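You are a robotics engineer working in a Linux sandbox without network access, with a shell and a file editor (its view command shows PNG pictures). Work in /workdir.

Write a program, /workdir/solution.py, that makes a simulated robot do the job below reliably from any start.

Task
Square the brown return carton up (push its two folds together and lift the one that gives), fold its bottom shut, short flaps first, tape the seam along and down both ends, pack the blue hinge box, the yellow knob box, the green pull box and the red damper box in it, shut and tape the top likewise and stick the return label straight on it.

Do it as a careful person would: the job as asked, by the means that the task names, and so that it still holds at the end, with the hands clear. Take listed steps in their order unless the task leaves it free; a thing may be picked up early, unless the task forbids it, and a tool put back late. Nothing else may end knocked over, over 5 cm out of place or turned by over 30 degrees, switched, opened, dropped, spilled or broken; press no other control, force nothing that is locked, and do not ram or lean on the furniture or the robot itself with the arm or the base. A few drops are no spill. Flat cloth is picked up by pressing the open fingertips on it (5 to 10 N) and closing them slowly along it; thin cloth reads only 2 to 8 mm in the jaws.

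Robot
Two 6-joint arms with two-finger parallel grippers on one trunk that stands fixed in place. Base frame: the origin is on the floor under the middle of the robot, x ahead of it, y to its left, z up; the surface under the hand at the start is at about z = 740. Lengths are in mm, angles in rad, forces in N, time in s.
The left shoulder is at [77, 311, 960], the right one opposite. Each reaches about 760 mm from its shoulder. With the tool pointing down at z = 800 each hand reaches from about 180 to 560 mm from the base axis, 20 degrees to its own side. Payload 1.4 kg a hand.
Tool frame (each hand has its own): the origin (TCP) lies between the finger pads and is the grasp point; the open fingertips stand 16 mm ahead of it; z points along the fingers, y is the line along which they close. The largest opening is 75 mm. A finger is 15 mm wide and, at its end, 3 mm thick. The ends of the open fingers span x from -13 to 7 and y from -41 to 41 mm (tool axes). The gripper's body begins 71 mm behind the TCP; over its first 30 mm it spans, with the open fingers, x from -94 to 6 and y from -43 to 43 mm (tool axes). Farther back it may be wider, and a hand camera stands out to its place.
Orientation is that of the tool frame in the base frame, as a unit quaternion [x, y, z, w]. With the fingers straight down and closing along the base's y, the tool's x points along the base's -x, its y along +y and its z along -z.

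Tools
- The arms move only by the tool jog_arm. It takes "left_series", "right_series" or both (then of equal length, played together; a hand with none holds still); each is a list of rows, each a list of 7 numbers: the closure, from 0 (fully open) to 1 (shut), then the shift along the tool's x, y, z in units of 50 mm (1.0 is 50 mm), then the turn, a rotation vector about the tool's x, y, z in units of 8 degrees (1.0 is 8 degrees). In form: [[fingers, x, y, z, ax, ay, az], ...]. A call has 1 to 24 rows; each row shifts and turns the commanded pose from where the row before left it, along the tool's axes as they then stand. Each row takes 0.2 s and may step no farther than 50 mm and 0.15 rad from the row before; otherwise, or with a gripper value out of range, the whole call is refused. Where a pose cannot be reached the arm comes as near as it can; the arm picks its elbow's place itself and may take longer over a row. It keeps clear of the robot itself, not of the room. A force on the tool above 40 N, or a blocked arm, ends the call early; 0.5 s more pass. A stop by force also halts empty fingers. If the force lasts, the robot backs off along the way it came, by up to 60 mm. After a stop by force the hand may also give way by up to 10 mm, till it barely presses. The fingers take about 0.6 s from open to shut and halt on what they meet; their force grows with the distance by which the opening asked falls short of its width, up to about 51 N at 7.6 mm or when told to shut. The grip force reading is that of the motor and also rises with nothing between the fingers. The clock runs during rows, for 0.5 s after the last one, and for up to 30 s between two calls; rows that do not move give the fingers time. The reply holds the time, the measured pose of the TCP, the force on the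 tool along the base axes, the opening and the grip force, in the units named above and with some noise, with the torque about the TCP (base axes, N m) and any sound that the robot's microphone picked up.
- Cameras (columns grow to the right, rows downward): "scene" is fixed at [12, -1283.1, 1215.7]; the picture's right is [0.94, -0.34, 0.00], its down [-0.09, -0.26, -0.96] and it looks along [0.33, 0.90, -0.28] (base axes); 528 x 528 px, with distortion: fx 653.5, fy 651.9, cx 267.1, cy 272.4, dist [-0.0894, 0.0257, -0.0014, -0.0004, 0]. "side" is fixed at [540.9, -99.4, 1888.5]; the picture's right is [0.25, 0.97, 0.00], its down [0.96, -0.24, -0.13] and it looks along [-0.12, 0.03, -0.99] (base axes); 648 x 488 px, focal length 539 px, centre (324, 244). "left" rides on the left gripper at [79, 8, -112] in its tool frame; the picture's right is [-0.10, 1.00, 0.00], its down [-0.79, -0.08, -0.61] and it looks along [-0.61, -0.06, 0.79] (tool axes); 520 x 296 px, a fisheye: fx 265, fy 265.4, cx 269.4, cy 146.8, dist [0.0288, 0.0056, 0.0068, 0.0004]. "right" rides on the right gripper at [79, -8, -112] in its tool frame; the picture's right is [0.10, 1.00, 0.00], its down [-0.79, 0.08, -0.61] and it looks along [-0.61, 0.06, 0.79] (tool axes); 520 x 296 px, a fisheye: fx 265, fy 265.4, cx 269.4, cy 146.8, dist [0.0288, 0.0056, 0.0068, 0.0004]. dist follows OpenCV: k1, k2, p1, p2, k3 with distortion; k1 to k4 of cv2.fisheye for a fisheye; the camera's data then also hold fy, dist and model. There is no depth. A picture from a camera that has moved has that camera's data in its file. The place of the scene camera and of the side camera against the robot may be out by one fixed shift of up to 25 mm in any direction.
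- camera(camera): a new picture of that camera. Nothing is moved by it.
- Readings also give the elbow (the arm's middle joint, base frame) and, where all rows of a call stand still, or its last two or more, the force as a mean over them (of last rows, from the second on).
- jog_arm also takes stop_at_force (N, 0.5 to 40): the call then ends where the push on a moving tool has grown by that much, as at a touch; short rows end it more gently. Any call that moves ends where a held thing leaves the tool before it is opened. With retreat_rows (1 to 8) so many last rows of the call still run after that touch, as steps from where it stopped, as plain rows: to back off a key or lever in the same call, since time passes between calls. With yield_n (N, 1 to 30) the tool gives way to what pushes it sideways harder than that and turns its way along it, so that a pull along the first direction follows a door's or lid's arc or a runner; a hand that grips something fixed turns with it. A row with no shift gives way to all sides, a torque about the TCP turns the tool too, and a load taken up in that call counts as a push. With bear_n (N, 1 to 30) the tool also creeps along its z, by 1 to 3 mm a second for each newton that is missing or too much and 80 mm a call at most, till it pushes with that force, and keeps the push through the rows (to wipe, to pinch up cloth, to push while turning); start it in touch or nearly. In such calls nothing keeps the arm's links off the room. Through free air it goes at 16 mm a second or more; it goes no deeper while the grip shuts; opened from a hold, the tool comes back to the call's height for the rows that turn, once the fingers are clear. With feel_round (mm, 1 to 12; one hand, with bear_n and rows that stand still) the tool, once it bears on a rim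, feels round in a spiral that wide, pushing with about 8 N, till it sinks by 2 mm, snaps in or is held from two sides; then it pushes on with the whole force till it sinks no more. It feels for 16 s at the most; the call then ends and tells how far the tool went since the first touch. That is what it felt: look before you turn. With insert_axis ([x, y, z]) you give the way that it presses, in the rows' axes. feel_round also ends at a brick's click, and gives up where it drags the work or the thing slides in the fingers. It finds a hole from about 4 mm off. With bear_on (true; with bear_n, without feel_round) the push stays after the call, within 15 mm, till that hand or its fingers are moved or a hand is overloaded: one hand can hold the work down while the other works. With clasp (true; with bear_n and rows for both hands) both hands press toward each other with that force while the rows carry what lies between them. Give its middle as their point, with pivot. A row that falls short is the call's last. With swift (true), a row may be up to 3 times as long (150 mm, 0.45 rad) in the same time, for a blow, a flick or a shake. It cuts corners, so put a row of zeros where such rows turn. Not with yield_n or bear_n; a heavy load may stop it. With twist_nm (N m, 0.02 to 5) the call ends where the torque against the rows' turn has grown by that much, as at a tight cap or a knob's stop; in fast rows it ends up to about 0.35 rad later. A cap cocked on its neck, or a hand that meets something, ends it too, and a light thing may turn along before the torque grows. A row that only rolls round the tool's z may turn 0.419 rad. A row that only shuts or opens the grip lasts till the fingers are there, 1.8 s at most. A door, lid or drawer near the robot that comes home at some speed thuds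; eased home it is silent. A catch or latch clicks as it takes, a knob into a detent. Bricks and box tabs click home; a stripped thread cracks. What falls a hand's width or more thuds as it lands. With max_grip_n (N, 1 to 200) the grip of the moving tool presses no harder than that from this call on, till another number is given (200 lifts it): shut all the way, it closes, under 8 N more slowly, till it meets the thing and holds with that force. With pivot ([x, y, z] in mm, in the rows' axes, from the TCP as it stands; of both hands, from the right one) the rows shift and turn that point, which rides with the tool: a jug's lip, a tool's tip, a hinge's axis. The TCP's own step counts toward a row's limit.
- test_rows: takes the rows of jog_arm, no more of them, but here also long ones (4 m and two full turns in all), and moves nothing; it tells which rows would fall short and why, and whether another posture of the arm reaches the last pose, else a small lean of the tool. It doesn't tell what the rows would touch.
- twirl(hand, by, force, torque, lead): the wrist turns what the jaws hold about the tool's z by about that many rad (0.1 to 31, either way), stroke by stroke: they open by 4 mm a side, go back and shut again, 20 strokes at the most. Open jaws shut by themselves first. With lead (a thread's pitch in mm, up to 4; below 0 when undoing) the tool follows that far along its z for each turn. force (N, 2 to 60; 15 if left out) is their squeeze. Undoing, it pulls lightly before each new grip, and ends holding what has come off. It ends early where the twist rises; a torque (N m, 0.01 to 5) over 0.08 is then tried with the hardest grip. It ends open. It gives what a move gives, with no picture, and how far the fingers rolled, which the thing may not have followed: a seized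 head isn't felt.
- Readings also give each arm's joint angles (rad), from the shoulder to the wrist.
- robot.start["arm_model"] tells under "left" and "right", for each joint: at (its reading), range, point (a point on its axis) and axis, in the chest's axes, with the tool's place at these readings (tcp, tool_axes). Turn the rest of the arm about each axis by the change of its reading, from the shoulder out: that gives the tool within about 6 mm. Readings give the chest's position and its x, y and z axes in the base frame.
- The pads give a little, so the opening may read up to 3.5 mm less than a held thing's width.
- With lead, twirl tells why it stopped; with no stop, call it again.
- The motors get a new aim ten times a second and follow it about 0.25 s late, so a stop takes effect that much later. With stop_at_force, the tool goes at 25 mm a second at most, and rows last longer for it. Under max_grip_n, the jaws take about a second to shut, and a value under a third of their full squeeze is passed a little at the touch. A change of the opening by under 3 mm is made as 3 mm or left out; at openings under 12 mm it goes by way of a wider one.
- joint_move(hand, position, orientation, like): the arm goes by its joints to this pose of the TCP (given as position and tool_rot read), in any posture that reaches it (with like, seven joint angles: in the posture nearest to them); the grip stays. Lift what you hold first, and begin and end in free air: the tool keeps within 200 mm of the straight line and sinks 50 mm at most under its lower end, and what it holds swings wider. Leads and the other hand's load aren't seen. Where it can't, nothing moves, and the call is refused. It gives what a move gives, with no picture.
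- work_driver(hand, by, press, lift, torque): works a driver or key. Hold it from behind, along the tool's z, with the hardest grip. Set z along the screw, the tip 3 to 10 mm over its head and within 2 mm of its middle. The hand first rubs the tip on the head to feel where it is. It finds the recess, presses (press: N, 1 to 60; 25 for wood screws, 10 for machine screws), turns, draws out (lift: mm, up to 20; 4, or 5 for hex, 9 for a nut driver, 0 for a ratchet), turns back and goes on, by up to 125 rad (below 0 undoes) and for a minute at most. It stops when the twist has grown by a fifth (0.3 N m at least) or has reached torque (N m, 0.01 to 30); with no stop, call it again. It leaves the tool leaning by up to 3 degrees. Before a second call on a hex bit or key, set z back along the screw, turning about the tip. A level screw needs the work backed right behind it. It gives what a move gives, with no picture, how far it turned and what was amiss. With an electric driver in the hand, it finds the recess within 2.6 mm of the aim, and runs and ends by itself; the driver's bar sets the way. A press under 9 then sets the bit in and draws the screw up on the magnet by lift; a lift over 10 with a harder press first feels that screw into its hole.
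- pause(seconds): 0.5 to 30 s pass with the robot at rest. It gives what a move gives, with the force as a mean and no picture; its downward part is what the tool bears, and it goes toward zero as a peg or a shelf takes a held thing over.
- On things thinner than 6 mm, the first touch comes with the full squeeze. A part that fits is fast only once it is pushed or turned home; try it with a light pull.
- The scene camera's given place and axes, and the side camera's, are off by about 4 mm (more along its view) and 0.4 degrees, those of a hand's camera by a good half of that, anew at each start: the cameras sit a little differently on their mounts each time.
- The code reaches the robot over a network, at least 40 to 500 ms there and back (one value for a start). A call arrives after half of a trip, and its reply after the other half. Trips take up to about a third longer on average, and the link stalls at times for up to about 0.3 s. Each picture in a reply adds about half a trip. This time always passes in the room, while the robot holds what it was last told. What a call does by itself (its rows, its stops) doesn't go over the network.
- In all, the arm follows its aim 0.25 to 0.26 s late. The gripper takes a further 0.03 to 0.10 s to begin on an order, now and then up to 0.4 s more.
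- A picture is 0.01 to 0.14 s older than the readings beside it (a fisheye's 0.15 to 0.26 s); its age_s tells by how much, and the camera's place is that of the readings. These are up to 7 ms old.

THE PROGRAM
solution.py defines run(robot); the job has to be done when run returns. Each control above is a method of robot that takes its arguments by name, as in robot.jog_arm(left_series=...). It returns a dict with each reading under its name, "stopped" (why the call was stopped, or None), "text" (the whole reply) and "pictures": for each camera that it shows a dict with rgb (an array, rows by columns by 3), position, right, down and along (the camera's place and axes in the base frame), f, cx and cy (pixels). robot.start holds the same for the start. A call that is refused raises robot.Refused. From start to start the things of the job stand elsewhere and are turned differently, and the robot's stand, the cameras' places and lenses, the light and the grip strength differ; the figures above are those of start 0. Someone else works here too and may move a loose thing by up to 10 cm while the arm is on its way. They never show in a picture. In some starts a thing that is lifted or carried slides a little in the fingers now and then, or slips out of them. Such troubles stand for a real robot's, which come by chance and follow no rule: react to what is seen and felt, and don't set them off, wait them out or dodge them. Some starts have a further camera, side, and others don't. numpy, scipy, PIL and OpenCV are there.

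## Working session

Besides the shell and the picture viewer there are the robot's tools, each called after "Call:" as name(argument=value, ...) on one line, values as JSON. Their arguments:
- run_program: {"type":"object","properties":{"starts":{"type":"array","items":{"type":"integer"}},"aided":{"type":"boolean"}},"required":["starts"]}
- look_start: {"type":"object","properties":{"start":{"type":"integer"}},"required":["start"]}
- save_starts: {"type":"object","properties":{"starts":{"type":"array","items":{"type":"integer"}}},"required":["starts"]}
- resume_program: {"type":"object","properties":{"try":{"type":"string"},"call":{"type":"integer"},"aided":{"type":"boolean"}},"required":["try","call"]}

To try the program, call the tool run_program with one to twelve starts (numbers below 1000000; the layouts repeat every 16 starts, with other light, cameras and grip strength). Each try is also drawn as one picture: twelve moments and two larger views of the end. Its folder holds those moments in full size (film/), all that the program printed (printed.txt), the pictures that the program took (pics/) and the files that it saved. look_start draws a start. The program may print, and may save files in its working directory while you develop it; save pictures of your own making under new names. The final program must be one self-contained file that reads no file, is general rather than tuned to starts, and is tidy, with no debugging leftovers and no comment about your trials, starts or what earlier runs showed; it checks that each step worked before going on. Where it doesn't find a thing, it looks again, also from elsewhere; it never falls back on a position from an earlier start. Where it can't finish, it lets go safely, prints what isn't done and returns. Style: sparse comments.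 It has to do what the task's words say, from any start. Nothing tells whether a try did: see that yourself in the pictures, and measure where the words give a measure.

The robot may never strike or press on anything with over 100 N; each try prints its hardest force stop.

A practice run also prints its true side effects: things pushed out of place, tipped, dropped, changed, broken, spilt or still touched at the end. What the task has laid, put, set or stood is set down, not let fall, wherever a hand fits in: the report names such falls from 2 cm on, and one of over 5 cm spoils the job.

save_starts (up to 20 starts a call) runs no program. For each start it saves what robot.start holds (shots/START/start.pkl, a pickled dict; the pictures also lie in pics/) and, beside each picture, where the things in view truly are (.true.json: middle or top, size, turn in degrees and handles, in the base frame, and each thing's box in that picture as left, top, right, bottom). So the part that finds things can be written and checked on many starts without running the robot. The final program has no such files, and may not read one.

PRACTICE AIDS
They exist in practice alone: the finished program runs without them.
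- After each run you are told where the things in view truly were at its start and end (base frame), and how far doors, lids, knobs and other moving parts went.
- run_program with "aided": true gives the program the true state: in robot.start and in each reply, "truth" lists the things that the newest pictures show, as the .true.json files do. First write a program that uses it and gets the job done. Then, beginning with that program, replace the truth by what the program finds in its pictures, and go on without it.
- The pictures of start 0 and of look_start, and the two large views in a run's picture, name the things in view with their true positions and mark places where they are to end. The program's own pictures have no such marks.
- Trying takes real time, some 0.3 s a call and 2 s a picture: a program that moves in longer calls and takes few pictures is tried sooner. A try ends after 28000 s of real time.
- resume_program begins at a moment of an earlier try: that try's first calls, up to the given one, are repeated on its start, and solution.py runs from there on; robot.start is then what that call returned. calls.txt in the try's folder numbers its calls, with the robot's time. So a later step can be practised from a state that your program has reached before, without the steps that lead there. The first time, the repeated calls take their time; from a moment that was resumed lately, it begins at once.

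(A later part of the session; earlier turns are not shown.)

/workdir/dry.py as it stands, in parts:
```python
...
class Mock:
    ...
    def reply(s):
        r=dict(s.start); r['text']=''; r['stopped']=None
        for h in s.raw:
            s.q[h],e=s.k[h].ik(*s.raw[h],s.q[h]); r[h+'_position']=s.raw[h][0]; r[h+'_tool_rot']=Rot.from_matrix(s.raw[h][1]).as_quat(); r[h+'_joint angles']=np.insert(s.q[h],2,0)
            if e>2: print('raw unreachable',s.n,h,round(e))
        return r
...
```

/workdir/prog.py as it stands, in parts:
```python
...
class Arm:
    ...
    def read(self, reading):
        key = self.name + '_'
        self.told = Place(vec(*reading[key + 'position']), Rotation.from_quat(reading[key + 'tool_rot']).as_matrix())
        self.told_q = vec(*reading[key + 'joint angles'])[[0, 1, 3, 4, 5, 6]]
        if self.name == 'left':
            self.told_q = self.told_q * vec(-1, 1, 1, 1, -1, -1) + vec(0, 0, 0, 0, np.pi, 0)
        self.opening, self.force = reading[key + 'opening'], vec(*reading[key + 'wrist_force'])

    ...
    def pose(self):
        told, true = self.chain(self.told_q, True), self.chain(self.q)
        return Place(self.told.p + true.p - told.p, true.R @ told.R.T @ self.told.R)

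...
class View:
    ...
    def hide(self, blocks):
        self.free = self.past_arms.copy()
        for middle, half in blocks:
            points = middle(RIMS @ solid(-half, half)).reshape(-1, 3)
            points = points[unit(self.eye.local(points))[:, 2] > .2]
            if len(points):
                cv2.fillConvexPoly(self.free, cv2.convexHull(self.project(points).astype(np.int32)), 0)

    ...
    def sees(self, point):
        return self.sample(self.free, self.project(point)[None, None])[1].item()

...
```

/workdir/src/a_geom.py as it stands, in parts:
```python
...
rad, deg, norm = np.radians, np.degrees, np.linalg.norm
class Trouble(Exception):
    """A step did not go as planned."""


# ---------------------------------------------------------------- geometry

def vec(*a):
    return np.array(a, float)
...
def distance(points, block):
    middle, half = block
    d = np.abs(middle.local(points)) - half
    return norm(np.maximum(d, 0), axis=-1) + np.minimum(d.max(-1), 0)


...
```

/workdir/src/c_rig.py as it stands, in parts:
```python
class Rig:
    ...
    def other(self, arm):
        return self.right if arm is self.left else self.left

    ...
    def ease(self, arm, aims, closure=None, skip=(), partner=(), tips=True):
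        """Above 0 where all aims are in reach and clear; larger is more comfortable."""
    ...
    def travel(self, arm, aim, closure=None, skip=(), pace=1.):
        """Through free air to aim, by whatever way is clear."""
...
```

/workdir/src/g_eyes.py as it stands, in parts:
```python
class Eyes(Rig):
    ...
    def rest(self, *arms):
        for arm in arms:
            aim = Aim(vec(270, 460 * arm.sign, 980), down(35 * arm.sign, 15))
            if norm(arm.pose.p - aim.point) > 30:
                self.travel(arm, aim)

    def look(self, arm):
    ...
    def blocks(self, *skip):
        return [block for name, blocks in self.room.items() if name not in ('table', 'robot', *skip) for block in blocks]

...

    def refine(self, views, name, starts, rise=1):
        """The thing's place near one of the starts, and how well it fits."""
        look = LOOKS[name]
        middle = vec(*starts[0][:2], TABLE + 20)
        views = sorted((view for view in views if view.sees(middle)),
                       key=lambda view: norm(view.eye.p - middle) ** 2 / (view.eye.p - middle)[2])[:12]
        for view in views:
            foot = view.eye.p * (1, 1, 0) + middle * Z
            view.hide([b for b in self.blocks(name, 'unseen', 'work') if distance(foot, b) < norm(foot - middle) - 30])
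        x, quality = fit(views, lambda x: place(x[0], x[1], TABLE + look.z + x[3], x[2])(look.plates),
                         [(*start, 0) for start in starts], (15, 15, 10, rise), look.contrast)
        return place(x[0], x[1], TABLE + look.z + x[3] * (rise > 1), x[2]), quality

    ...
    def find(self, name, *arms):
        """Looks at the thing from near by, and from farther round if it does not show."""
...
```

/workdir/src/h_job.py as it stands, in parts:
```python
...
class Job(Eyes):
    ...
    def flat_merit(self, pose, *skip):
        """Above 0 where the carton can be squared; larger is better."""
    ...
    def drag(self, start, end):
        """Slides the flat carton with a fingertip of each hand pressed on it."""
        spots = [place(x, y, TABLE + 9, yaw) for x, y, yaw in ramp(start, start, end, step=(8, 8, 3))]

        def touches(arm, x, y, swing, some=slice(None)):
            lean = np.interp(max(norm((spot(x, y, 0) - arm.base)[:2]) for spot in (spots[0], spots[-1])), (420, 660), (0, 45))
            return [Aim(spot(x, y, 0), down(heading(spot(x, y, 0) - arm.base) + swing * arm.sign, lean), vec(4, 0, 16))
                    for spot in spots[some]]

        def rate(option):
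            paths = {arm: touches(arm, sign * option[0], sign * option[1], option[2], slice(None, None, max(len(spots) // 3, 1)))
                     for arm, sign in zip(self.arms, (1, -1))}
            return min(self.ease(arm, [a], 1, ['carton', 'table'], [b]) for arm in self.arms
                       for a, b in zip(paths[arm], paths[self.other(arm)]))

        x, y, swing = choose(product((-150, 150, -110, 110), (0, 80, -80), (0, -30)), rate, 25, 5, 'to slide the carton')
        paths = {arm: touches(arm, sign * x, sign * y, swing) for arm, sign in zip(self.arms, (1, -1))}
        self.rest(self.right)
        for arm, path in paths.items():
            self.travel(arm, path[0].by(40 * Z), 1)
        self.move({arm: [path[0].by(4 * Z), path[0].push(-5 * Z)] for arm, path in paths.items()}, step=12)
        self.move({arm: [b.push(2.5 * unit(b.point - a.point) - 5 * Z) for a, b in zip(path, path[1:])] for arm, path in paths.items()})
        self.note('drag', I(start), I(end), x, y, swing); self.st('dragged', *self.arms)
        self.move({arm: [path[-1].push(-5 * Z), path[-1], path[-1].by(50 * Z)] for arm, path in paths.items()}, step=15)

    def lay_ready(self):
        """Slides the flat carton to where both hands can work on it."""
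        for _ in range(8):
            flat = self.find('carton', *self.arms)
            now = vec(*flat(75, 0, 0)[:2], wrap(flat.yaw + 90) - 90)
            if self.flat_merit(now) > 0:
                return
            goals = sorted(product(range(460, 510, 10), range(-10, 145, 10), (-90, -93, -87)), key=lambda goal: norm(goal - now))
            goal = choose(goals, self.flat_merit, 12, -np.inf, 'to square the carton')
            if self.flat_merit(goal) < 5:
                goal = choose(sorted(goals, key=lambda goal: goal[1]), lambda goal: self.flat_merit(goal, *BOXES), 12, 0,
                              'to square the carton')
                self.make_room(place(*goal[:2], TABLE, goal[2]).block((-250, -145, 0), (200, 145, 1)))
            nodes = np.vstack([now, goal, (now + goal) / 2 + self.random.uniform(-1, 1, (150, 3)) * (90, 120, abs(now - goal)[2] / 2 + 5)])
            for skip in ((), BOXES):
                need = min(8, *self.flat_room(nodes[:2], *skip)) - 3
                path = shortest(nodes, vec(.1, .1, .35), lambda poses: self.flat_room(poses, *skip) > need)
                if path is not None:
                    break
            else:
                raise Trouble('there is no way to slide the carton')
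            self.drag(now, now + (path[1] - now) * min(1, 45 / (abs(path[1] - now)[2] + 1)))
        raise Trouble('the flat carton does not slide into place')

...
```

```bash
cd /workdir && cat src/i_tape.py src/j_pack.py mock.py mm la t7.py t8.py sv.py; cat tr.py
```

```text
    # the tape gun

    def take_gun(self, grip):
        right = self.right
        aim = grip.on(self.find('gun', right))
        self.travel(right, aim.by(80 * Z), .2)
        self.stayed(right, 'gun')
        self.go(right, aim, step=15)
        self.settle(right)
        self.grip(right, 1)
        self.st('gun', right)
        right.hold(*grip.load)
        del self.room['gun']
        self.go(right, aim.by(90 * Z), step=12)

    def lay_gun(self, grip, gun):
        right = self.right
        aim = grip.on(gun)
        self.travel(right, aim.by(70 * Z), pace=.7)
        self.go(right, aim.by(12 * Z), step=20)
        self.go(right, aim.by(-2 * Z), step=4)
        right.hold()
        self.go(right, aim)
        self.grip(right, .2)
        self.go(right, aim.by(80 * Z), step=25)
        self.enter('gun', gun)

    def gun_room(self, gun, keep=()):
        """How freely the gun would lie there."""
        balls = gun(GUN_BALLS[:, :3])
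        return min(min((distance(balls, b) - GUN_BALLS[:, 3]).min() for b in [*self.blocks('gun'), *keep]),
                   (self.inside_table(balls) + (30, 20, 10, 0, -10, -40, 0, 30, 60)).min())

    def park_gun(self):
        """Lays the gun down turned, clear of the work, so that it can be taken with the camera toward its nose."""
        right = self.right
        self.gun_home = self.places['gun']
        self.carry_grip = grip = choose([GunGrip(-66, lean, False) for lean in (10, 20, 30)], lambda g: self.ease(
            right, [g.on(self.gun_home).by(z * Z) for z in (0, 90)], .2, ['gun'], tips=False), 12, -10, 'to take the gun')
        self.tape_spot = choose(TAPE_SPOTS, lambda spot: distance(spot(0, -END - 20, 60), self.room['feeder'][0]), 45, 0, 'to tape')
        keep = [self.tape_spot.block((-105, -135, 0), (150, 260, 200))]

        def rate(gun):
            room = self.gun_room(gun, keep)
            aims = [g.on(gun).by(z * Z) for g in (grip, TAPING) for z in (0, 90)]
            return room - 100 if room < 0 else min(room, self.ease(right, aims, .2, ['gun', 'table']))

        spots = sorted(product(range(200, 560, 10), range(-640, -200, 20), (*range(-140, -20, 10), *range(40, 130, 10))),
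                       key=lambda s: norm(vec(*s) - (330, -400, -80)))
        self.gun_park = choose((place(x, y, GUN_HEIGHT, yaw) for x, y, yaw in spots), rate, 18, 2, 'to lay the gun aside')
        self.note('park', self.gun_park.p, self.gun_park.yaw)
        self.take_gun(grip)
        self.lay_gun(grip, self.gun_park)

    def roll(self, top, *rows, hold=None):
        """Rolls through rows of y, z, steepness, facing and force; the left hand may hold against it."""
        paths = {self.right: [TAPING.rolling(top, *row) for row in ramp(*rows, step=(9, 7, 3, 30, 2.5))]}
        if hold:
            paths[self.left] = [hold.push(hold.force - .5 * aim.force) for aim in paths[self.right]]
        self.follow(paths, free=True)
        self.note('roller', I(top.local(self.right.pose(TAPING.roller))), rows[-1], self.right.pull, self.left.pull)

    def start_tape(self, height):
        """Holds the flaps shut and tapes up the right end and onto the seam."""
        left, right = self.arms
        rim = self.stand_at(self.tape_spot, height, 90, 50)
        self.take_gun(TAPING)
        self.travel(right, TAPING.rolling(rim, -220, 200 - height, 70), pace=.7)

        def flatten(z, force=0):
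            return Aim(rim(0, 10, z), rim.R @ down(-90, 45), vec(4, 0, 16), -force * Z)

        self.travel(left, flatten(80), .25)
        self.go(left, flatten(40), flatten(25, 8), step=8)
        left.closure = .5
        self.go(left, flatten(CARD, 14), flatten(CARD, 18), step=6)
        self.dump('pressed', [self.look(left), self.look(right)]); self.tell('red tape gun')
        self.carton_stands(self.carton, height, CARD)
        top = Place(rim(0, 0, CARD), rim.R)
        self.travel(right, TAPING.rolling(top, -END - 25, -LEG + 30, 80), pace=.7)
        self.roll(top, (-END - 25, -LEG + 30, 80, -90, 0), (-END - 10, -LEG, 80, -90, 0), (-END - 3, -LEG, 80, -90, 0), (-END, -LEG, 80, -90, 6.5),
                  (-END, -12, 80, -90, 6.5), (-END, -4, 80, -90, 1), (-END + 3, 9, 80, -45, 1),
                  (-HALF_L + 4, 12, 78, 0, 3), (-HALF_L + 6, 12, 78, 0, 12), (-75, 12, 70, 0, 12))
        return top

    def tape_seam(self, top):
        left = self.left
        self.go(left, left.aim.push(NONE), left.aim.push(NONE).by(top.R @ vec(0, 60, 40)))
        self.travel(left, ALOFT, 1)
        self.roll(top, (-75, 12, 70, 0, 12), (20, 12, 55, 0, 11), (HALF_L - 8, 12, 30, 0, 10), (HALF_L - 5, 12, 28, 0, 0),
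                  (END, 14, 20, 45, 0), (END + 5, 0, 15, 90, 0))

    def end_tape(self, top):
        """Tapes down the left end while the left hand holds the carton, and cuts."""
        left, right = self.arms

        def way(steep):
            return [TAPING.rolling(top, END, z, steep) for z in (-10, -LEG)]

        low = choose(range(0, 26, 5), lambda steep: self.ease(right, way(steep), skip=['carton']), 8, -8, 'to end the tape')
        self.roll(top, (END + 5, 0, 15, 90, 0), (END + 5, -10, low, 90, 0))
        holds = [Aim(top(x, y, 0), down(yaw, lean, side), vec(3, 0, 16)) for y, yaw, lean, side, x in product(
            (20, -20), (-10, -40), (45, 35, 55), (0, -20), (0, 40))]
        hold = choose(holds, lambda a: min(3 * left.reach(a, a.by(30 * Z)), self.gaps(
            left, left.joints(a.by(-30 * Z)), 1, ['carton'], way(low)).min()), 50, 25, 'to hold the carton')
        self.note('hold', top.local(hold.point), I(hold.R[:, 2] * 100))
        self.travel(left, hold.by(35 * Z))
        self.go(left, hold.by(3 * Z), step=12)
        self.follow({left: [hold.push(-force * Z) for force in (3, 7, 11, 11)]}, free=True)
        self.st('hold', left); self.tell('red tape gun'); self.call('camera', camera='scene')
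        self.roll(top, (END + 5, -10, low, 90, 0), (END, -10, low, 90, 1), (END, -12, low, 90, 7),
                  (END, -LEG, low, 90, 7), (END, -LEG, low, 90, 0), hold=hold.push(-11 * Z))
        self.st('hold', left); self.tell('red tape gun'); self.call('camera', camera='scene')
        self.go(left, hold, hold.by(35 * Z))
        self.travel(left, ALOFT)

    def cut_tape(self, top):
        self.go(self.right, TAPING.rolling(top, END + 6, -LEG, 30), TAPING.rolling(top, END + 25, -LEG + 10, 55),
                TAPING.rolling(top, END + 90, 30, 55), step=15, swing=5)

    def tape(self, height):
        top = self.start_tape(height)
        self.tape_seam(top)
        self.end_tape(top)
        self.cut_tape(top)
        self.lay_gun(TAPING, self.gun_park)

    def return_gun(self):
        self.take_gun(self.carry_grip)
        self.lay_gun(self.carry_grip, self.gun_home)

    # packing

    def box_grips(self, name, box):
        """Ways to grip the box across its width, the plainest first, each as the tool's place in the box's frame."""
        length, width, height = BOXES[name]
        options = sorted(product((0, 10, 20, 30, 40, 48), (0, -8, 8), (0, .5)), key=lambda option: np.abs(option) @ (1, 4, 15))
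        for (lean, side, off), flip in product(options, (0, 180)):
            R = turn(Z, flip)
            tip = R @ vec(-off * (length / 2 - 18), 0, max(height / 2 - 20, 9 + abs(side) / 2 - height / 2))
            yield Aim(box(tip), box.R @ R @ down(0, lean, side), TIP), max(1 - (width + 20) / OPENING, 0), lean == side == off == 0

    def box_room(self, name, box, *skip):
        """How freely the box would lie there."""
        length, width, _ = BOXES[name]
        spine = box(np.outer((-1, 0, 1), X) * (length - width + 10) / 2)
        return min(self.inside_table(spine).min(), *[distance(spine, b).min() for b in self.blocks(name, *skip)]) - width / 2

    def take_box(self, name, box, aim, closure):
        """Grips and lifts the box; tells where it sits in the hand."""
        left, size = self.left, BOXES[name]
        self.travel(left, aim.by(45 * Z).back(10), closure)
        self.stayed(left, name)
        self.go(left, aim.by(16 * Z).back(14), step=15)
        self.settle(left)
        self.st('over', left)
        self.go(left, aim, step=10)
        self.st('down', left)
        self.grip(left, 1, 14)
        self.st('box', left)
        if abs(left.opening - size[1]) > 12:
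            raise Trouble(f'the {name} box was missed')
        hand = left.pose
        held = Place(hand.local(box.p), hand.R.T @ box.R)
        balls = [(*held(x, 0, 0), size[1] / 2) for x in np.linspace(-1, 1, 4) * (size[0] - size[1] + 10) / 2]
        left.hold(1.2, held.p, balls)
        del self.room[name]
        self.go(left, aim.by(45 * Z), step=12)
        return held

    def release_box(self, size):
        self.left.hold()
        self.grip(self.left, max(1 - (size[1] + 8) / OPENING, 0))

    def bring_near(self, name, box, aim, closure):
        """Moves the box to where the hand can take it from straight above."""
        left, size = self.left, BOXES[name]
        tool = Place(box.local(aim.point), box.R.T @ aim.R)

        def grip_at(spot):
            return Aim(spot(tool.p), spot.R @ tool.R, TIP)

        def rate(spot):
            aims = [grip_at(spot), Aim(spot(0, 0, size[2] / 2 - 20), down(heading(-grip_at(spot).R[:, 0])), TIP)]
            room = self.box_room(name, spot) - 20
            return room - 100 if room < 0 else min(room, self.ease(left, aims, closure, [name, 'table']))

        ahead = 180 * (tool.R[0, 0] > 0)
        spots = [Place(left.base * (1, 1, 0) + turn(Z, a) @ vec(r, 0, box.p[2]), turn(Z, a + ahead))
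                 for r, a in product(range(340, 470, 20), range(-30, 60, 5))]
        spot = choose(sorted(spots, key=lambda s: norm(s.p - box.p)), rate, 15, 0, f'to set the {name} box down')
        self.take_box(name, box, aim, closure)
        self.travel(left, grip_at(spot).by(40 * Z), pace=.7)
        self.go(left, grip_at(spot).by(-1 * Z), step=8)
        self.release_box(size)
        self.go(left, left.aim.by(45 * Z).back(10), step=15)
        self.enter(name, spot)

    def rake(self, name, box):
        """Hooks the fingertips over the box's far edge and draws it nearer."""
        left, size = self.left, BOXES[name]
        bearing = heading(box.p - left.base)
        slant = wrap(box.yaw + 90 - bearing, 180)
        across, toward = turn(Z, bearing + slant) @ X, turn(Z, bearing + slant / 2) @ -X

        def stroke(way, lean, part):
            hook = Aim(box.p + across * (size[1] / 2 + 14) + Z * (size[2] / 2 - 14 / np.tan(rad(lean))),
                       down(bearing + part * slant, lean), vec(7, 0, 16))
            drawn = hook.by(toward * way)._replace(R=down(bearing + part * slant, max(lean - way / 5, 45)))
            return [hook.by(25 * Z + 25 * toward), hook.by(12 * Z), hook.push(-2 * Z), drawn.push(-2 * Z), drawn.by(40 * Z)]

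        def rate(option):
            room = self.box_room(name, Place(box.p + toward * option[0], box.R), 'work')
            return min(room + 5, self.ease(left, stroke(*option), .6, [name, 'work'], tips=False))

        aims = stroke(*choose(product((100, 70, 40), (45, 50, 55, 60, 64), (1, .5, 0)), rate, 3, -6, f'to draw the {name} box nearer'))
        self.note('rake', round(norm(aims[3].point - aims[2].point)), I(aims[0].R[:, 2] * 100))
        self.travel(left, aims[0], .6)
        self.go(left, aims[1], step=10)
        self.settle(left)
        self.go(left, *aims[2:], step=9)

    def put_in(self, name, held, slot):
        left, size = self.left, BOXES[name]
        spot = self.carton
        R = spot.R @ turn(Y, -6 * np.sign(slot[0])) @ turn(X, 3) @ turn(Z, -90 if held.R[0, 0] < 0 else 90) @ held.R.T

        def over(z):
            return left.tipped(Aim(spot(*slot[:2], z + size[2] / 2), R, held.p), np.interp(z, (120, 200), (0, 10)))

        self.travel(left, over(BASE + FLAP + 35), pace=.7)
        self.go(left, over(BASE + FLAP - 20), step=15)
        self.settle(left)
        self.go(left, over(120), over(slot[2] + 25), step=14)
        self.settle(left)
        self.go(left, over(slot[2] + 1), step=6)
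        self.st('in', left); self.tell(name)
        self.release_box(size)
        self.go(left, over(120), over(BASE + FLAP + 35), step=20)
        self.tell(name)

    def get_ready(self, name):
        """Turns and moves the box until it is out of the way and can be taken from above; gives that grip."""
        left = self.left
        for _ in range(7):
            box = self.find(name, left)
            grip = next((g for g in self.box_grips(name, box) if left.reach(g[0], g[0].by(45 * Z)) > 2
                         and self.ease(left, [g[0]], g[1], [name, 'table', 'work']) > 0), None)
            self.note(name, I(box.p), round(box.yaw), grip and (I(grip[0].R[:, 2] * 100), grip[2]))
            if grip is None:
                self.rake(name, box)
            elif grip[2] and not self.in_the_way(name):
                return box, grip[0], grip[1]
            else:
                self.bring_near(name, box, *grip[:2])
        raise Trouble(f'the {name} box cannot be got hold of')

    def in_the_way(self, name):
        length, width, _ = BOXES[name]
        spine = self.places[name](np.outer((-1, 0, 1), X) * (length - width + 10) / 2)
        return any(distance(spine, block).min() < width / 2 + 10 for block in self.room.get('work', ()))

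    def make_room(self, block, every=False):
        """Takes the boxes out of block, the nearest first."""
        self.rest(self.right)
        self.room['work'] = [block]
        try:
            for name in sorted(BOXES, key=lambda name: norm(self.places[name].p - self.left.base)):
                if every or self.in_the_way(name):
                    self.get_ready(name)
        finally:
            del self.room['work']

    def pack(self, name):
        self.find_rim(BASE, 0, 0)
        self.rest(self.right)
        self.put_in(name, self.take_box(name, *self.get_ready(name)), SLOTS[name])

"""Kinematic stand-in: runs the job on believed places, reports reach and collision trouble."""
from aid import *
import inspect,t7
class Mock(Aid):
    t=0; verbose=1
    def __init__(s,lay):
        r=t7.R(); r.start=pickle.load(open('shots/0/start.pkl','rb')); super().__init__(r); s.bad=[]
        fs=[f for f in sorted(glob.glob('runs/*/ck_survey.pkl')) if int(f.split('start')[1].split('/')[0])%16==lay]; f=f'v/ck{lay}.pkl'
        if not fs and not os.path.exists(f):
            arms,V,T,s0=pickle.load(open(f'runs/077_start{lay+16}/survey.pkl','rb'))
            for v in V: v.past_arms=v.free
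            s.arms=s.left,s.right=arms; s.room['unseen']=[]; s.take_stock(V); pickle.dump({k:v for k,v in s.__dict__.items() if k!='robot'},open(f,'wb'))
        s.__dict__.update(pickle.load(open(fs[-1] if fs else f,'rb'))); s.T={}
    def note(s,*a):
        if s.verbose>1: print('  ',*a)
    def st(s,*a,**k): pass
    tell=save=dump=look=st
    def stayed(s,*a): return True
    def call(s,c,**a): s.t+=a.get('seconds',.3); return {}
    def flag(s,m):
        fr=[f for f in inspect.stack() if f.function not in ('flag','play','move','go','follow','grip','settle','roll','press','travel','route','rest')][0]
        m=f'{fr.function}:{fr.lineno} {m}'
        if m not in s.bad[-3:]: s.bad.append(m); s.verbose and print('  ',m)
    def play(s,paths,**o):
        n=max(map(len,paths.values())); s.t+=.2*n+.8*(n//24+1); worst={}
        for i in range(n):
            for arm,p in paths.items():
                a=arm.aim=p[min(i,len(p)-1)]; arm.aim_q=q=arm.joints(a); arm.told_q=q-arm.error(q); arm.told=Place(*arm.chain(arm.told_q,True)[:2]); arm.sent=arm.told
            for arm in paths:
                q=arm.aim_q; names=[k for k,b in s.room.items() for _ in b]+['shoulder','other']; g=s.gaps(arm,q); g[list(FINGER_ENDS)]+=8
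                if len(arm.balls): g[-len(arm.balls):,names.index('table')]+=40
                vals={'reach':(arm.leeway(q)-1,I(deg(q)))}
                for k in set(names)-{'carton','work',*([s.busy] if hasattr(s,'busy') else [])}: c=g[:,[n_==k for n_ in names]]; vals[k]=(c.min()-{'robot':4,'other':15}.get(k,0),c.min(1).argmin())
                for k,v in vals.items():
                    if v[0]<worst.get((arm.name,k),(-.5,))[0]: worst[arm.name,k]=v
        if worst: s.flag(' '.join(f'{a[0]}/{k} {v[0]:.0f} {v[1]}' for (a,k),v in worst.items()))
    def route(s,arm,goal,skip):
        names=[k for k,b in s.room.items() if k not in skip for _ in b]+['shoulder','other']
        g=s.gaps(arm,np.array([arm.q,goal]),skip=skip)
        for e in (0,1):
            for j,k in enumerate(names):
                if g[e,:,j].min()<0: s.flag(f'travel {arm.name} {("starts","ends")[e]} in {k} {g[e,:,j].min():.0f} ball {g[e,:,j].argmin()}')
        return super().route(arm,goal,skip)
    def find(s,n,*arms): s.busy=n; s.rest(*arms); return s.places[n]
    def drag(s,a,b): super().drag(a,b); m=place(*b[:2],TABLE,b[2]); s.enter('carton',Place(m(-75,0,0),m.R))
    def find_lying(s,l): s.rest(*s.arms); return s.carton
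    def find_rim(s,h,short,long): s.rest(*s.arms); s.carton_stands(s.carton,h,76*cos(min(short,long))+4); return Place(s.carton(0,0,h),s.carton.R)
    def take_box(s,n,*a): s.left.opening=BOXES[n][1]; return super().take_box(n,*a)
    def rake(s,n,b):
        super().rake(n,b); s.enter(n,Place(s.left.aim.point*(1,1,0)+b.p*Z-40*unit((b.p-s.left.base)*(1,1,0)),b.R))
if __name__=='__main__':
    for lay in map(int,sys.argv[3:]):
        print('layout',lay); m=Mock(lay); m.verbose=int(os.environ.get('V',1))
        try: m.work(sys.argv[1],sys.argv[2])
        except Trouble as e: print('   TROUBLE',e,[f.name for f in traceback.extract_tb(sys.exc_info()[2])][2:5])
#!/bin/bash
# mm first last layouts...
export OMP_NUM_THREADS=1 OPENBLAS_NUM_THREADS=1; a=$1; b=$2; shift 2; cd /workdir
echo $@ | tr ' ' '\n' | xargs -P2 -I{} sh -c "timeout 280 python3 mock.py $a $b {} > v/m{} 2>&1"; for l in $@; do cat v/m$l; done | sed 's/  */ /g; s/\[ /[/g'
#!/bin/bash
# la run [grep pattern]: condensed logs of all tries of a run
r=${1:-$(ls /workdir/runs | tail -1 | cut -c1-3)}; [ "$r" = L ] && r=$(ls /workdir/runs | tail -1 | cut -c1-3)
for d in /workdir/runs/${r}_*; do echo "== $(basename $d)"; ./ll $(basename $d) | grep -v CHECKPOINT | grep -E "${2:-.}" | tail -${3:-1000}; done
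from dev import *
import sv
class R:
    class Refused(Exception): pass
class J(Job):
    def note(s,*a): pass
def job(st):
    f=f'v/j{st}.pkl'
    if not os.path.exists(f):
        arms,V,T,s0=pickle.load(open(f'/workdir/runs/077_start{st}/survey.pkl','rb'))
        for v in V: v.past_arms=v.free
        pts=calibrate(arms,V); whiten(V); pickle.dump((arms,V,T,s0,pts),open(f,'wb'))
    arms,V,T,s0,pts=pickle.load(open(f,'rb'))
    r=R(); r.start=s0; j=J(r); j.arms=j.left,j.right=arms; j.places={}
    wood = mosaic(V, 0, like(NONE, (30, 150, 150)))
    x, y, yaw = spotted(wood, plate((-340, -600, 0), 680 * X, 1200 * Y)[None], range(-15, 16), 1)[0]
    j.table=place(x,y,0,yaw); j.find_card(pts); return j,V,T
if __name__=='__main__':
  ims=[]
  for st in (16,17,22):
    j,V,T=job(st)
    for n in ('carton','feeder','red'):
        for v in V: v.hide(j.blocks())
        ims.append((mosaic(V,LOOKS[n].level,LOOKS[n].likeness)**2*200+40*(j.inside_table(GRID)>-10))[::-1,::-1])
  sv.grid(ims,3)
from aid import *
import t7
def ck(run,name):
    r=t7.R(); r.start=pickle.load(open('shots/0/start.pkl','rb')); b=Aid(r); b.load(run,name); b.say=lambda *a:print(*a); return b
def plan(b,extra=(),sc=.6):
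    im=np.full((int(800*sc),int(1500*sc),3),255,'u1'); px=lambda P:np.c_[(750-P[:,1])*sc,(950-P[:,0])*sc].round().astype('i4')
    for n,bl in [*b.room.items(),('t',[b.table.block((-340,-600,0),(340,600,1))]),('x',extra)]:
        for m,h in bl:
            P=m(np.array(list(product((-1,1),repeat=3)))*h); cv2.polylines(im,[cv2.convexHull(px(P))],True,(0,0,255) if n=='x' else (0,0,0),1)
            if n in LOOKS: cv2.putText(im,n[:3],px(m.p[None])[0].tolist(),0,.35,(200,0,0),1)
    return im
if __name__=='__main__':
    b=ck('078_start25','survey'); keep=[TAPE_SPOT.block((-105, -135, 0), (150, 260, 200))]; g=GunGrip(-66,10,False); out=[]
    for x,y,yaw in product(range(200, 700, 20), range(-700, -200, 20), range(-160, 0, 10)):
        gun=place(x,y,GUN_HEIGHT,yaw); room=b.gun_room(gun,keep)
        if room>0: out.append((round(min(room,*(e:=[b.ease(b.right,[k.on(gun).by(z*Z) for z in (0,90)],.2,['gun','table']) for k in (g,TAPING)]))),x,y,yaw,round(room),I(e)))
    print(len(out),*sorted(out,key=lambda o:-o[0])[:8],sep='\n'); cv2.imwrite('v/a.png',plan(b,keep))
from dev import *
import warnings; warnings.simplefilter('ignore')
def load(st):
    f=f'/workdir/v/sv{st}.pkl'
    if os.path.exists(f): return pickle.load(open(f,'rb'))
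    arms,V,T,s0=pickle.load(open(sorted(glob.glob(f'/workdir/runs/*_start{st}/survey.pkl'))[-1],'rb'))
    T['pts']=calibrate(arms,V); whiten(V)
    pickle.dump((arms,V,T,s0),open(f,'wb')); return arms,V,T,s0
def grid(ims,cols,sc=1,rgb=True):
    ims=[cv2.resize(np.clip(i,0,255).astype('u1'),None,fx=sc,fy=sc,interpolation=cv2.INTER_AREA if sc<1 else cv2.INTER_CUBIC) for i in ims]
    ims=[np.dstack([i]*3) if i.ndim==2 else i for i in ims]
    while len(ims)%cols: ims.append(ims[0]*0)
    cv2.imwrite('/workdir/v/a.png',np.vstack([np.hstack(ims[i:i+cols]) for i in range(0,len(ims),cols)])[:,:,::-1])
def sample(v,P,img=None):
    uv=v.project(P).astype('f4'); c=cv2.remap((v.rgb if img is None else img).astype('f4'),uv[...,0],uv[...,1],cv2.INTER_LINEAR)
    ok=cv2.remap(v.free,uv[...,0],uv[...,1],cv2.INTER_NEAREST)>0
    c[~ok]=np.nan; return c
def ortho(V,pl,z,hx,hy,res=.6,el=.6,far=520):
    a,b=np.mgrid[hy:-hy:-res,-hx:hx:res]; G=pl(np.stack([b,a,a*0],-1)); G[...,2]=z
    S=np.array([sample(v,G) for v in V if unit(v.eye.p-G.mean((0,1)))[2]>el and norm(v.eye.p-pl.p)<far])
    M=np.nan_to_num(np.nanmedian(S,0))
    for x in range(-(hx//50)*50,hx,50): M[:8,int((x+hx)/res)]=(0,255,0) if x else (255,0,0)
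    for y in range(-(hy//50)*50,hy,50): M[min(int((hy-y)/res),len(M)-1),:8]=(0,255,0) if y else (255,0,0)
    return M
P=lambda t: place(*t['centre'],t['yaw'])
def overlay(v,pl,size=70,sc=4,col=(0,255,255),all_=False):
    c=v.project(pl.reshape(-1,3).mean(0)); w,h=(size if isinstance(size,tuple) else (size,size)); x0,y0=int(c[0]-w/2),int(c[1]-h/2)
    im=np.pad(v.rgb,((400,400),(400,400),(0,0)))[max(y0+400,0):y0+400+h,max(x0+400,0):x0+400+w]
    if im.shape[:2]!=(h,w): return np.zeros((int(h*sc),int(w*sc),3),'u1')
    im=cv2.resize(im,None,fx=sc,fy=sc,interpolation=cv2.INTER_CUBIC)
    W=(CORNERS[:,None]+np.linspace(0,1,9)[:,None]*SIDES[:,None]).reshape(-1,3); Q=(W@pl).reshape(-1,3)
    vis=depth(v.eye.p,unit(Q-v.eye.p),pl)>norm(Q-v.eye.p,axis=1)-3
    for p in ((v.project(Q[vis|all_])-(x0,y0)+.5)*sc-.5): cv2.circle(im,np.round(p).astype(int).tolist(),1,col,-1)
    return im
from lib import *
import glob,warnings; warnings.simplefilter('ignore')
def truth(st):
    T={}
    for f in glob.glob(f'shots/{st}/pics/*.true.json'):
        d=json.load(open(f))
        for t in (d if isinstance(d,list) else d.get('things',[])): T[t['name']]=t
    return T
if __name__=='__main__':
  for st in range(16):
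    T=truth(st); out=[]
    for n in ('blue hinge box','yellow knob box','green pull box','red damper box'):
        if n not in T: out.append('--'); continue
        t=T[n]; c=A(*t['centre']); best=None
        for lean in (0,10,20,30,40,50,60):
            for side in (0,-10,10,-20,20):
              for yaw in (t['yaw'],t['yaw']+180):
                m=min(cik('left',c+Z*z,down(yaw,lean,side))[1] for z in (5,50))
                cost=lean+5*abs(side)
                if m>2 and (best is None or cost<best[0]): best=(cost,lean,side)
        az=deg(np.arctan2(c[1]-300,c[0]-60))
        out.append('(%d,%d) r%d d%d %s'%(c[0],c[1],np.hypot(c[0]-60,c[1]-300),(t['yaw']-az+90)%180-90,best and best[1:]))
    print(st,' | '.join(out), '| lab',I(T['return label']['centre'][:2]),T['return label']['yaw'])
```

```bash
cd /workdir && ./la 079 | cut -c1-260 | tail -120; ls runs/079_start25
```

```text
[126 200s] found gun [417 -287 -2] err [-2 0 0] q74
[129 205s] found gun hover [420 -289 -2] err [1 -2 0] q71
[131 209s] gun r [351 -302 762] miss [0 -1 0] [0 0 0] F [1 1 4] o 22
[132 211s] stopped in row 8 (right hand): the held thing left the tool; the commanded pose is now the measured one
[132 211s] 5, in guard
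 try: f(job)
 File "solution.py", line 3, in main
 def main(b): b.take(b.robot.start); b.work()
 File "/workdir/aid.py", line 13, in work
 f()
 File "/workdir/prog.py", line 1354, in park_gun
 self.take_gun(grip)
 File "/workdir/prog.py", line 1316, in take_gun
 self.go(right, aim.by(90 * Z), step=12)
 File "/workdir/prog.py", line 387, in go
 self.move({arm: aims}, **options)
 File "/workdir/prog.py", line 384, in move
 self.play(rows, **options)
 File "/workdir/prog.py", line 373, in play
 raise Trouble(reply['stopped'])
prog.Trouble: stopped in row 8 (right hand): the held thing left the tool; the commanded pose is now the measured one
== 079_start25
[112 149s] survey [-19 9 0] -1.0 gun [15 7 3] q82 carton [-6 -13 -9] q59 feeder [23 1 1] q67 green [6 4 1] q70 blue [0 7 1] q77 red [0 0 2] q77 yellow [-1 2 2] q70
[113 180s] park [320. -380. 769.] -100.0
[125 196s] found gun [535 -113 13] err [17 5 2] q84
[128 200s] found gun hover [535 -114 13] err [17 3 2] q82
[132 205s] gun r [473 -145 760] miss [1 1 2] [0 0 0] F [-1 0 0] o 22
[155 247s] found carton [458 136 -2] err [10 2 1] q63
[160 267s] drag [533 133 -2] [464 110 -44] 150 0 0
[160 267s] dragged l [568 -3 748] miss [4 8 1] [1 -1 1] F [3 0 6] o 0
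[160 267s] dragged r [359 228 756] miss [-2 -13 -7] [-3 1 0] F [0 -2 4] o 0
[161 269s] right hand out of reach,: row 8 (row 8: the arm would meet the other arm; short by 8.0 mm and 0.0 rad)
[162 270s] ~^^^^^
 File "solution.py", line 3, in main
 def main(b): b.take(b.robot.start); b.work()
 File "/workdir/aid.py", line 13, in work
 f()
 File "/workdir/prog.py", line 1076, in lay_ready
 flat = self.find('carton', *self.arms)
 File "/workdir/prog.py", line 935, in find
 views = self.each(arms, gather)
 File "/workdir/prog.py", line 882, in each
 self.rest(self.other(arm))
 File "/workdir/prog.py", line 839, in rest
 self.travel(arm, aim)
 File "/workdir/prog.py", line 472, in travel
 path, rows = self.route(arm, arm.joints(aim), skip), []
 File "/workdir/prog.py", line 460, in route
 raise Trouble(f'the {arm.name} arm finds no free way')
prog.Trouble: the right arm finds no free way
== 079_start26
[113 148s] survey [-10 -3 0] -0.5 gun [4 1 2] q83 carton [-15 -16 -10] q56 feeder [-13 61 5] q60 green [0 -1 0] q66 blue [-15 -15 -9] q85 red [-15 -17 -9] q78 yellow [0 1 0] q71
[114 179s] park [280. -420. 769.] -80.0
[126 194s] found gun [460 -331 1] err [3 1 1] q83
[129 198s] found gun hover [461 -333 1] err [4 -1 1] q59
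[133 204s] gun r [396 -349 762] miss [-2 0 0] [0 0 0] F [-2 1 1] o 22
[155 246s] found carton [406 10 -95] err [0 5 0] q56
[168 264s] found blue [374 299 113] err [-1 -1 1] q94
[168 264s] blue [374 299 759] 113 (array([0, 0, -100]), True)
[168 264s] ); b.work()
 File "/workdir/aid.py", line 13, in work
 f()
 File "/workdir/prog.py", line 1085, in lay_ready
 self.make_room(place(*goal[:2], TABLE, goal[2]).block((-250, -145, 0), (200, 145, 1)))
 File "/workdir/prog.py", line 1572, in make_room
 self.get_ready(name)
 File "/workdir/prog.py", line 1557, in get_ready
 self.bring_near(name, box, *grip[:2])
 File "/workdir/prog.py", line 1493, in bring_near
 spot = choose(sorted(spots, key=lambda s: norm(s.p - box.p)), rate, 15, 0, f'to set the {name} box down')
 File "/workdir/prog.py", line 165, in choose
 raise Trouble(f'no room or reach {what}')
prog.Trouble: no room or reach to set the blue box down
== 079_start27
[112 167s] survey [-1 -11 0] 1.5 gun [-19 2 -1] q79 carton [-23 -15 -11] q49 feeder [-18 -7 -3] q66 green [0 0 -1] q51 blue [-18 -10 -12] q76 red [0 0 -1] q63 yellow [-15 -11 -12] q61
[113 199s] park [330. -360. 769.] -80.0
[125 217s] found gun [390 -160 8] err [-18 1 -1] q73
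[128 222s] found gun hover [392 -161 8] err [-16 0 -1] q74
[132 228s] gun r [327 -186 762] miss [1 1 0] [0 0 0] F [0 0 0] o 22
[154 273s] found carton [359 205 -87] err [-9 1 -1] q59
[167 298s] found blue [282 420 132] err [-4 4 -2] q81
[167 298s] blue [282 420 759] 132 (array([0, 0, -100]), True)
[170 302s] found blue hover [282 422 133] err [-4 6 -2] q97
[171 304s] over l [281 419 788] miss [0 0 0] [0 0 0] F [-1 0 1] o 75
[172 306s] down l [280 418 758] miss [2 1 0] [0 0 0] F [0 0 0] o 75
[173 308s] box l [281 419 757] miss [1 1 1] [0 0 0] F [1 0 1] o 54
[190 335s] found blue [354 469 30] err [-1 3 -2] q86
[190 335s] blue [354 469 759] 30 (array([0, 0, -100]), True)
[194 350s] drag [363 130 -87] [460 140 -87] -150 0 0
[194 350s] dragged l [463 291 747] miss [-11 -1 2] [0 3 1] F [-4 0 4] o 0
[194 350s] dragged r [474 -9 753] miss [-6 -1 -4] [0 1 0] F [-6 -3 4] o 0
[209 381s] found carton [468 215 -88] err [-9 -1 -2] q54
[214 397s] drag [471 140 -88] [460 140 -87] -150 0 0
[214 397s] dragged l [449 287 747] miss [3 2 2] [0 -1 0] F [4 0 5] o 0
[214 397s] dragged r [468 -4 753] miss [0 -6 -4] [-1 0 0] F [5 1 6] o 0
[229 430s] found carton [460 212 -86] err [-8 -4 -2] q57
[234 447s] drag [465 137 -86] [460 140 -87] -150 0 0
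[234 447s] dragged l [449 290 747] miss [3 0 2] [-1 0 0] F [2 -2 5] o 0
[234 447s] dragged r [467 -5 753] miss [1 -5 -4] [-1 0 0] F [0 -2 7] o 0
[249 479s] found carton [456 216 -86] err [-9 -1 -2] q48
[258 499s] pin free 4.077521736907329
[259 501s] ledge 2.9637630945309184
[266 520s] carton [468 221 742] yaw -84 tilt 1 | fb -1 lw 135 rb 4 rw 135
[291 586s] carton [468 221 742] yaw -84 tilt 0 | lw 92 rb 2 rw 92
[294 594s] pinched r [370 217 912] miss [2 -3 -5] [-1 0 0] F [0 -2 1] o 0
[320 652s] carton [498 244 742] yaw -86 tilt 0 | bb 1 lw 93 rb 2 rw 93
[320 652s] Traceback (most recent call last):
 File "/workdir/dev.py", line 65, in guard
 try: f(job)
 File "solution.py", line 3, in main
 def main(b): b.take(b.robot.start); b.work()
 File "/workdir/aid.py", line 13, in work
 f()
 File "/workdir/prog.py", line 1597, in <lambda>
 ('stood', lambda: self.stand_up(LEGS, self.tape_spot)), ('short', lambda: self.fold_short(LEGS, 152)),
 File "/workdir/prog.py", line 1244, in fold_short
 self.travel(arm, pusher(arm, 0, 45), 1)
 File "/workdir/prog.py", line 465, in travel
 raise Trouble(f'a place is out of the {arm.name} arm\'s reach')
prog.Trouble: a place is out of the left arm's reach
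calls.txt
ck_parked.pkl
ck_survey.pkl
film
film.png
log.txt
pics
printed.txt
solution.py
views_0125_gun.pkl
views_0128_gun_hover.pkl
views_0155_carton.pkl
```

```bash
cd /workdir && python3 - <<'E'
import re
def sub(f,a,b,n=1):
    s=open(f).read(); assert s.count(a)>=1,(f,a); open(f,'w').write(s.replace(a,b,n))
sub('src/g_eyes.py','''        views = sorted((view for view in views if view.sees(middle)),
                       key=lambda view: norm(view.eye.p - middle) ** 2 / (view.eye.p - middle)[2])[:12]
        for view in views:
            foot = view.eye.p * (1, 1, 0) + middle * Z
            view.hide([b for b in self.blocks(name, 'unseen', 'work') if distance(foot, b) < norm(foot - middle) - 30])
        x, quality = fit(views, lambda''','''        x, quality = fit(self.showing(views, name, middle), lambda''')
sub('src/g_eyes.py','''    def refine(self''','''    def showing(self, views, name, middle):
        """The best views of the thing's middle, with what stands in front of it masked."""
        def shows(view):
            foot = view.eye.p * (1, 1, 0) + middle * Z
            view.hide([b for b in self.blocks(name, 'unseen', 'work') if distance(foot, b) < norm(foot - middle) - 30])
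            return view.sees(middle)

        views = sorted(views, key=lambda view: norm(view.eye.p - middle) ** 2 / max((view.eye.p - middle)[2], 1))
        return list(islice(filter(shows, views), 12))

    def refine(self''')
sub('src/g_eyes.py','''            if norm(arm.pose.p - aim.point) > 30:
                self.travel(arm, aim)
''','''            if norm(arm.pose.p - aim.point) > 30:
                self.travel(arm, aim)
''')
sub('src/h_job.py','''            return min(self.ease(arm, [a], 1, ['carton', 'table'], [b]) for arm in self.arms
                       for a, b in zip(paths[arm], paths[self.other(arm)]))
''','''            uncrossed = min(a.point[1] - b.point[1] for a, b in zip(*paths.values()))
            return min(uncrossed, *[self.ease(arm, [a], 1, ['carton', 'table'], [b]) for arm in self.arms
                                    for a, b in zip(paths[arm], paths[self.other(arm)])])
''')
sub('src/h_job.py','product((-150, 150, -110, 110), (0, 80, -80), (0, -30))','product((-150, 150, -110, 110, -60, 60), (0, 80, -80, 100), (0, -30))')
sub('src/h_job.py','''        for _ in range(8):
            flat = self.find('carton', *self.arms)''','''        for tries in range(8):
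            flat = self.find('carton', *self.arms)''')
sub('src/h_job.py','if self.flat_merit(now) > 0:','if self.flat_merit(now) > -2 * tries:')
sub('src/j_pack.py','product(range(340, 470, 20), range(-30, 60, 5))','product(range(280, 470, 20), range(-40, 80, 5))')
sub('src/a_geom.py','''    """A step did not go as planned."""
''','''    """A step did not go as planned."""


class Miss(Trouble):
    """The hand does not have the thing that it should."""
''')
sub('src/c_rig.py',"raise Trouble(reply['stopped'])","raise (Miss if let_go else Trouble)(reply['stopped'])")
E
grep -n "left the tool" runs/0[4-7]*/log.txt | cut -c1-200 | head -20; grep -B12 -A6 "left the tool" runs/046*/log.txt | cut -c1-200 | tail -30; cat runs/079_start24/printed.txt | head -30
```

```text
runs/046_start12/log.txt:44:177  r [ 495 -248  874] lag [0 0 0] [0 0 0] F [-1  0 -2] o 0 stopped in row 8 (right hand): the held thing left the tool; the commanded pose is now the measured one 
runs/066_start12/log.txt:15:[102 223s] stopped in row 3 (left hand): the held thing left the tool; the commanded pose is now the measured one
runs/066_start12/log.txt:34:prog.Trouble: stopped in row 3 (left hand): the held thing left the tool; the commanded pose is now the measured one
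runs/071_start12/log.txt:20:[309 519s] stopped in row 4 (left hand): the held thing left the tool; the commanded pose is now the measured one
runs/071_start12/log.txt:41:prog.Trouble: stopped in row 4 (left hand): the held thing left the tool; the commanded pose is now the measured one
runs/076_start12/log.txt:25:[511 844s] stopped in row 3 (left hand): the held thing left the tool; the commanded pose is now the measured one
runs/079_start24/log.txt:7:[132 211s] stopped in row 8 (right hand): the held thing left the tool; the commanded pose is now the measured one
runs/079_start24/log.txt:31:prog.Trouble: stopped in row 8 (right hand): the held thing left the tool; the commanded pose is now the measured one
165 track r [364 -60 896] lag [ -8   1 -30] [-1  2  2] F [-3 -2  3] o 0  
165 track l [421 -10 949] lag [4 1 3] [ 0 -1  1] F [3 1 3] o 0  
168 track r [365 -61 896] lag [ -8   1 -30] [-2  2  2] F [-2 -1  3] o 0  
168 track l [421 -11 947] lag [ 8  1 16] [-1 -2  1] F [ 2  4 15] o 0  
   carton [259 -36 862] yaw -81 tilt 88 | bb 6 bt -2 fb 68 lb 89 lw 87 rb 102 rt 3 rw 87
172  l [454  -9 989] lag [-1  1  1] [0 0 0] F [-2  1 -2] o 0  
172  r [335 -58 980] lag [ 1 -2 -2] [0 0 0] F [1 0 0] o 0  
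   carton [258 -44 861] yaw -78 tilt 88 | bb 3 bt -1 fb 53 lb 89 lw 87 rb 94 rt 2 rw 87
174  l [330 330 978] lag [ 0  0 -2] [0 0 0] F [ 0 -1  0] o 0  
174  r [ 481 -249  923] lag [ 0 -2  1] [0 0 0] F [-3 -1 -1] o 60  
175  r [ 482 -249  764] lag [ 1 -1  2] [0 0 0] F [0 0 2] o 60  
176 grip r [ 482 -249  763] lag [ 1 -2  1] [0 0 0] F [ 1 -1  3] o 22  
177  r [ 495 -248  874] lag [0 0 0] [0 0 0] F [-1  0 -2] o 0 stopped in row 8 (right hand): the held thing left the tool; the commanded pose is now the measured one 
   carton [258 -44 861] yaw -78 tilt 88 | bb 3 bt -1 fb 53 lb 89 lw 87 rb 94 rt 2 rw 87 | red tape gun [535.0, -227.0, 769.0] 25.0 0
179  r [ 381 -305  786] lag [11 -5  9] [-2 -3 -1] F [0 0 1] o 0  
180  r [ 381 -305  769] lag [11 -5  9] [-2 -3 -1] F [0 0 1] o 0  
181  r [ 372 -303  766] lag [ 2 -3  4] [-1 -1 -1] F [0 0 1] o 0  
182 grip r [ 365 -303  765] lag [-5 -3  3] [-1  1  0] F [-1  0  2] o 60  
   carton [258 -44 861] yaw -78 tilt 88 | bb 3 bt -1 fb 53 ft 1 lb 89 lw 87 rb 94 rt 2 rw 87 | red tape gun [543.0, -223.0, 769.0] 26.0 0
```

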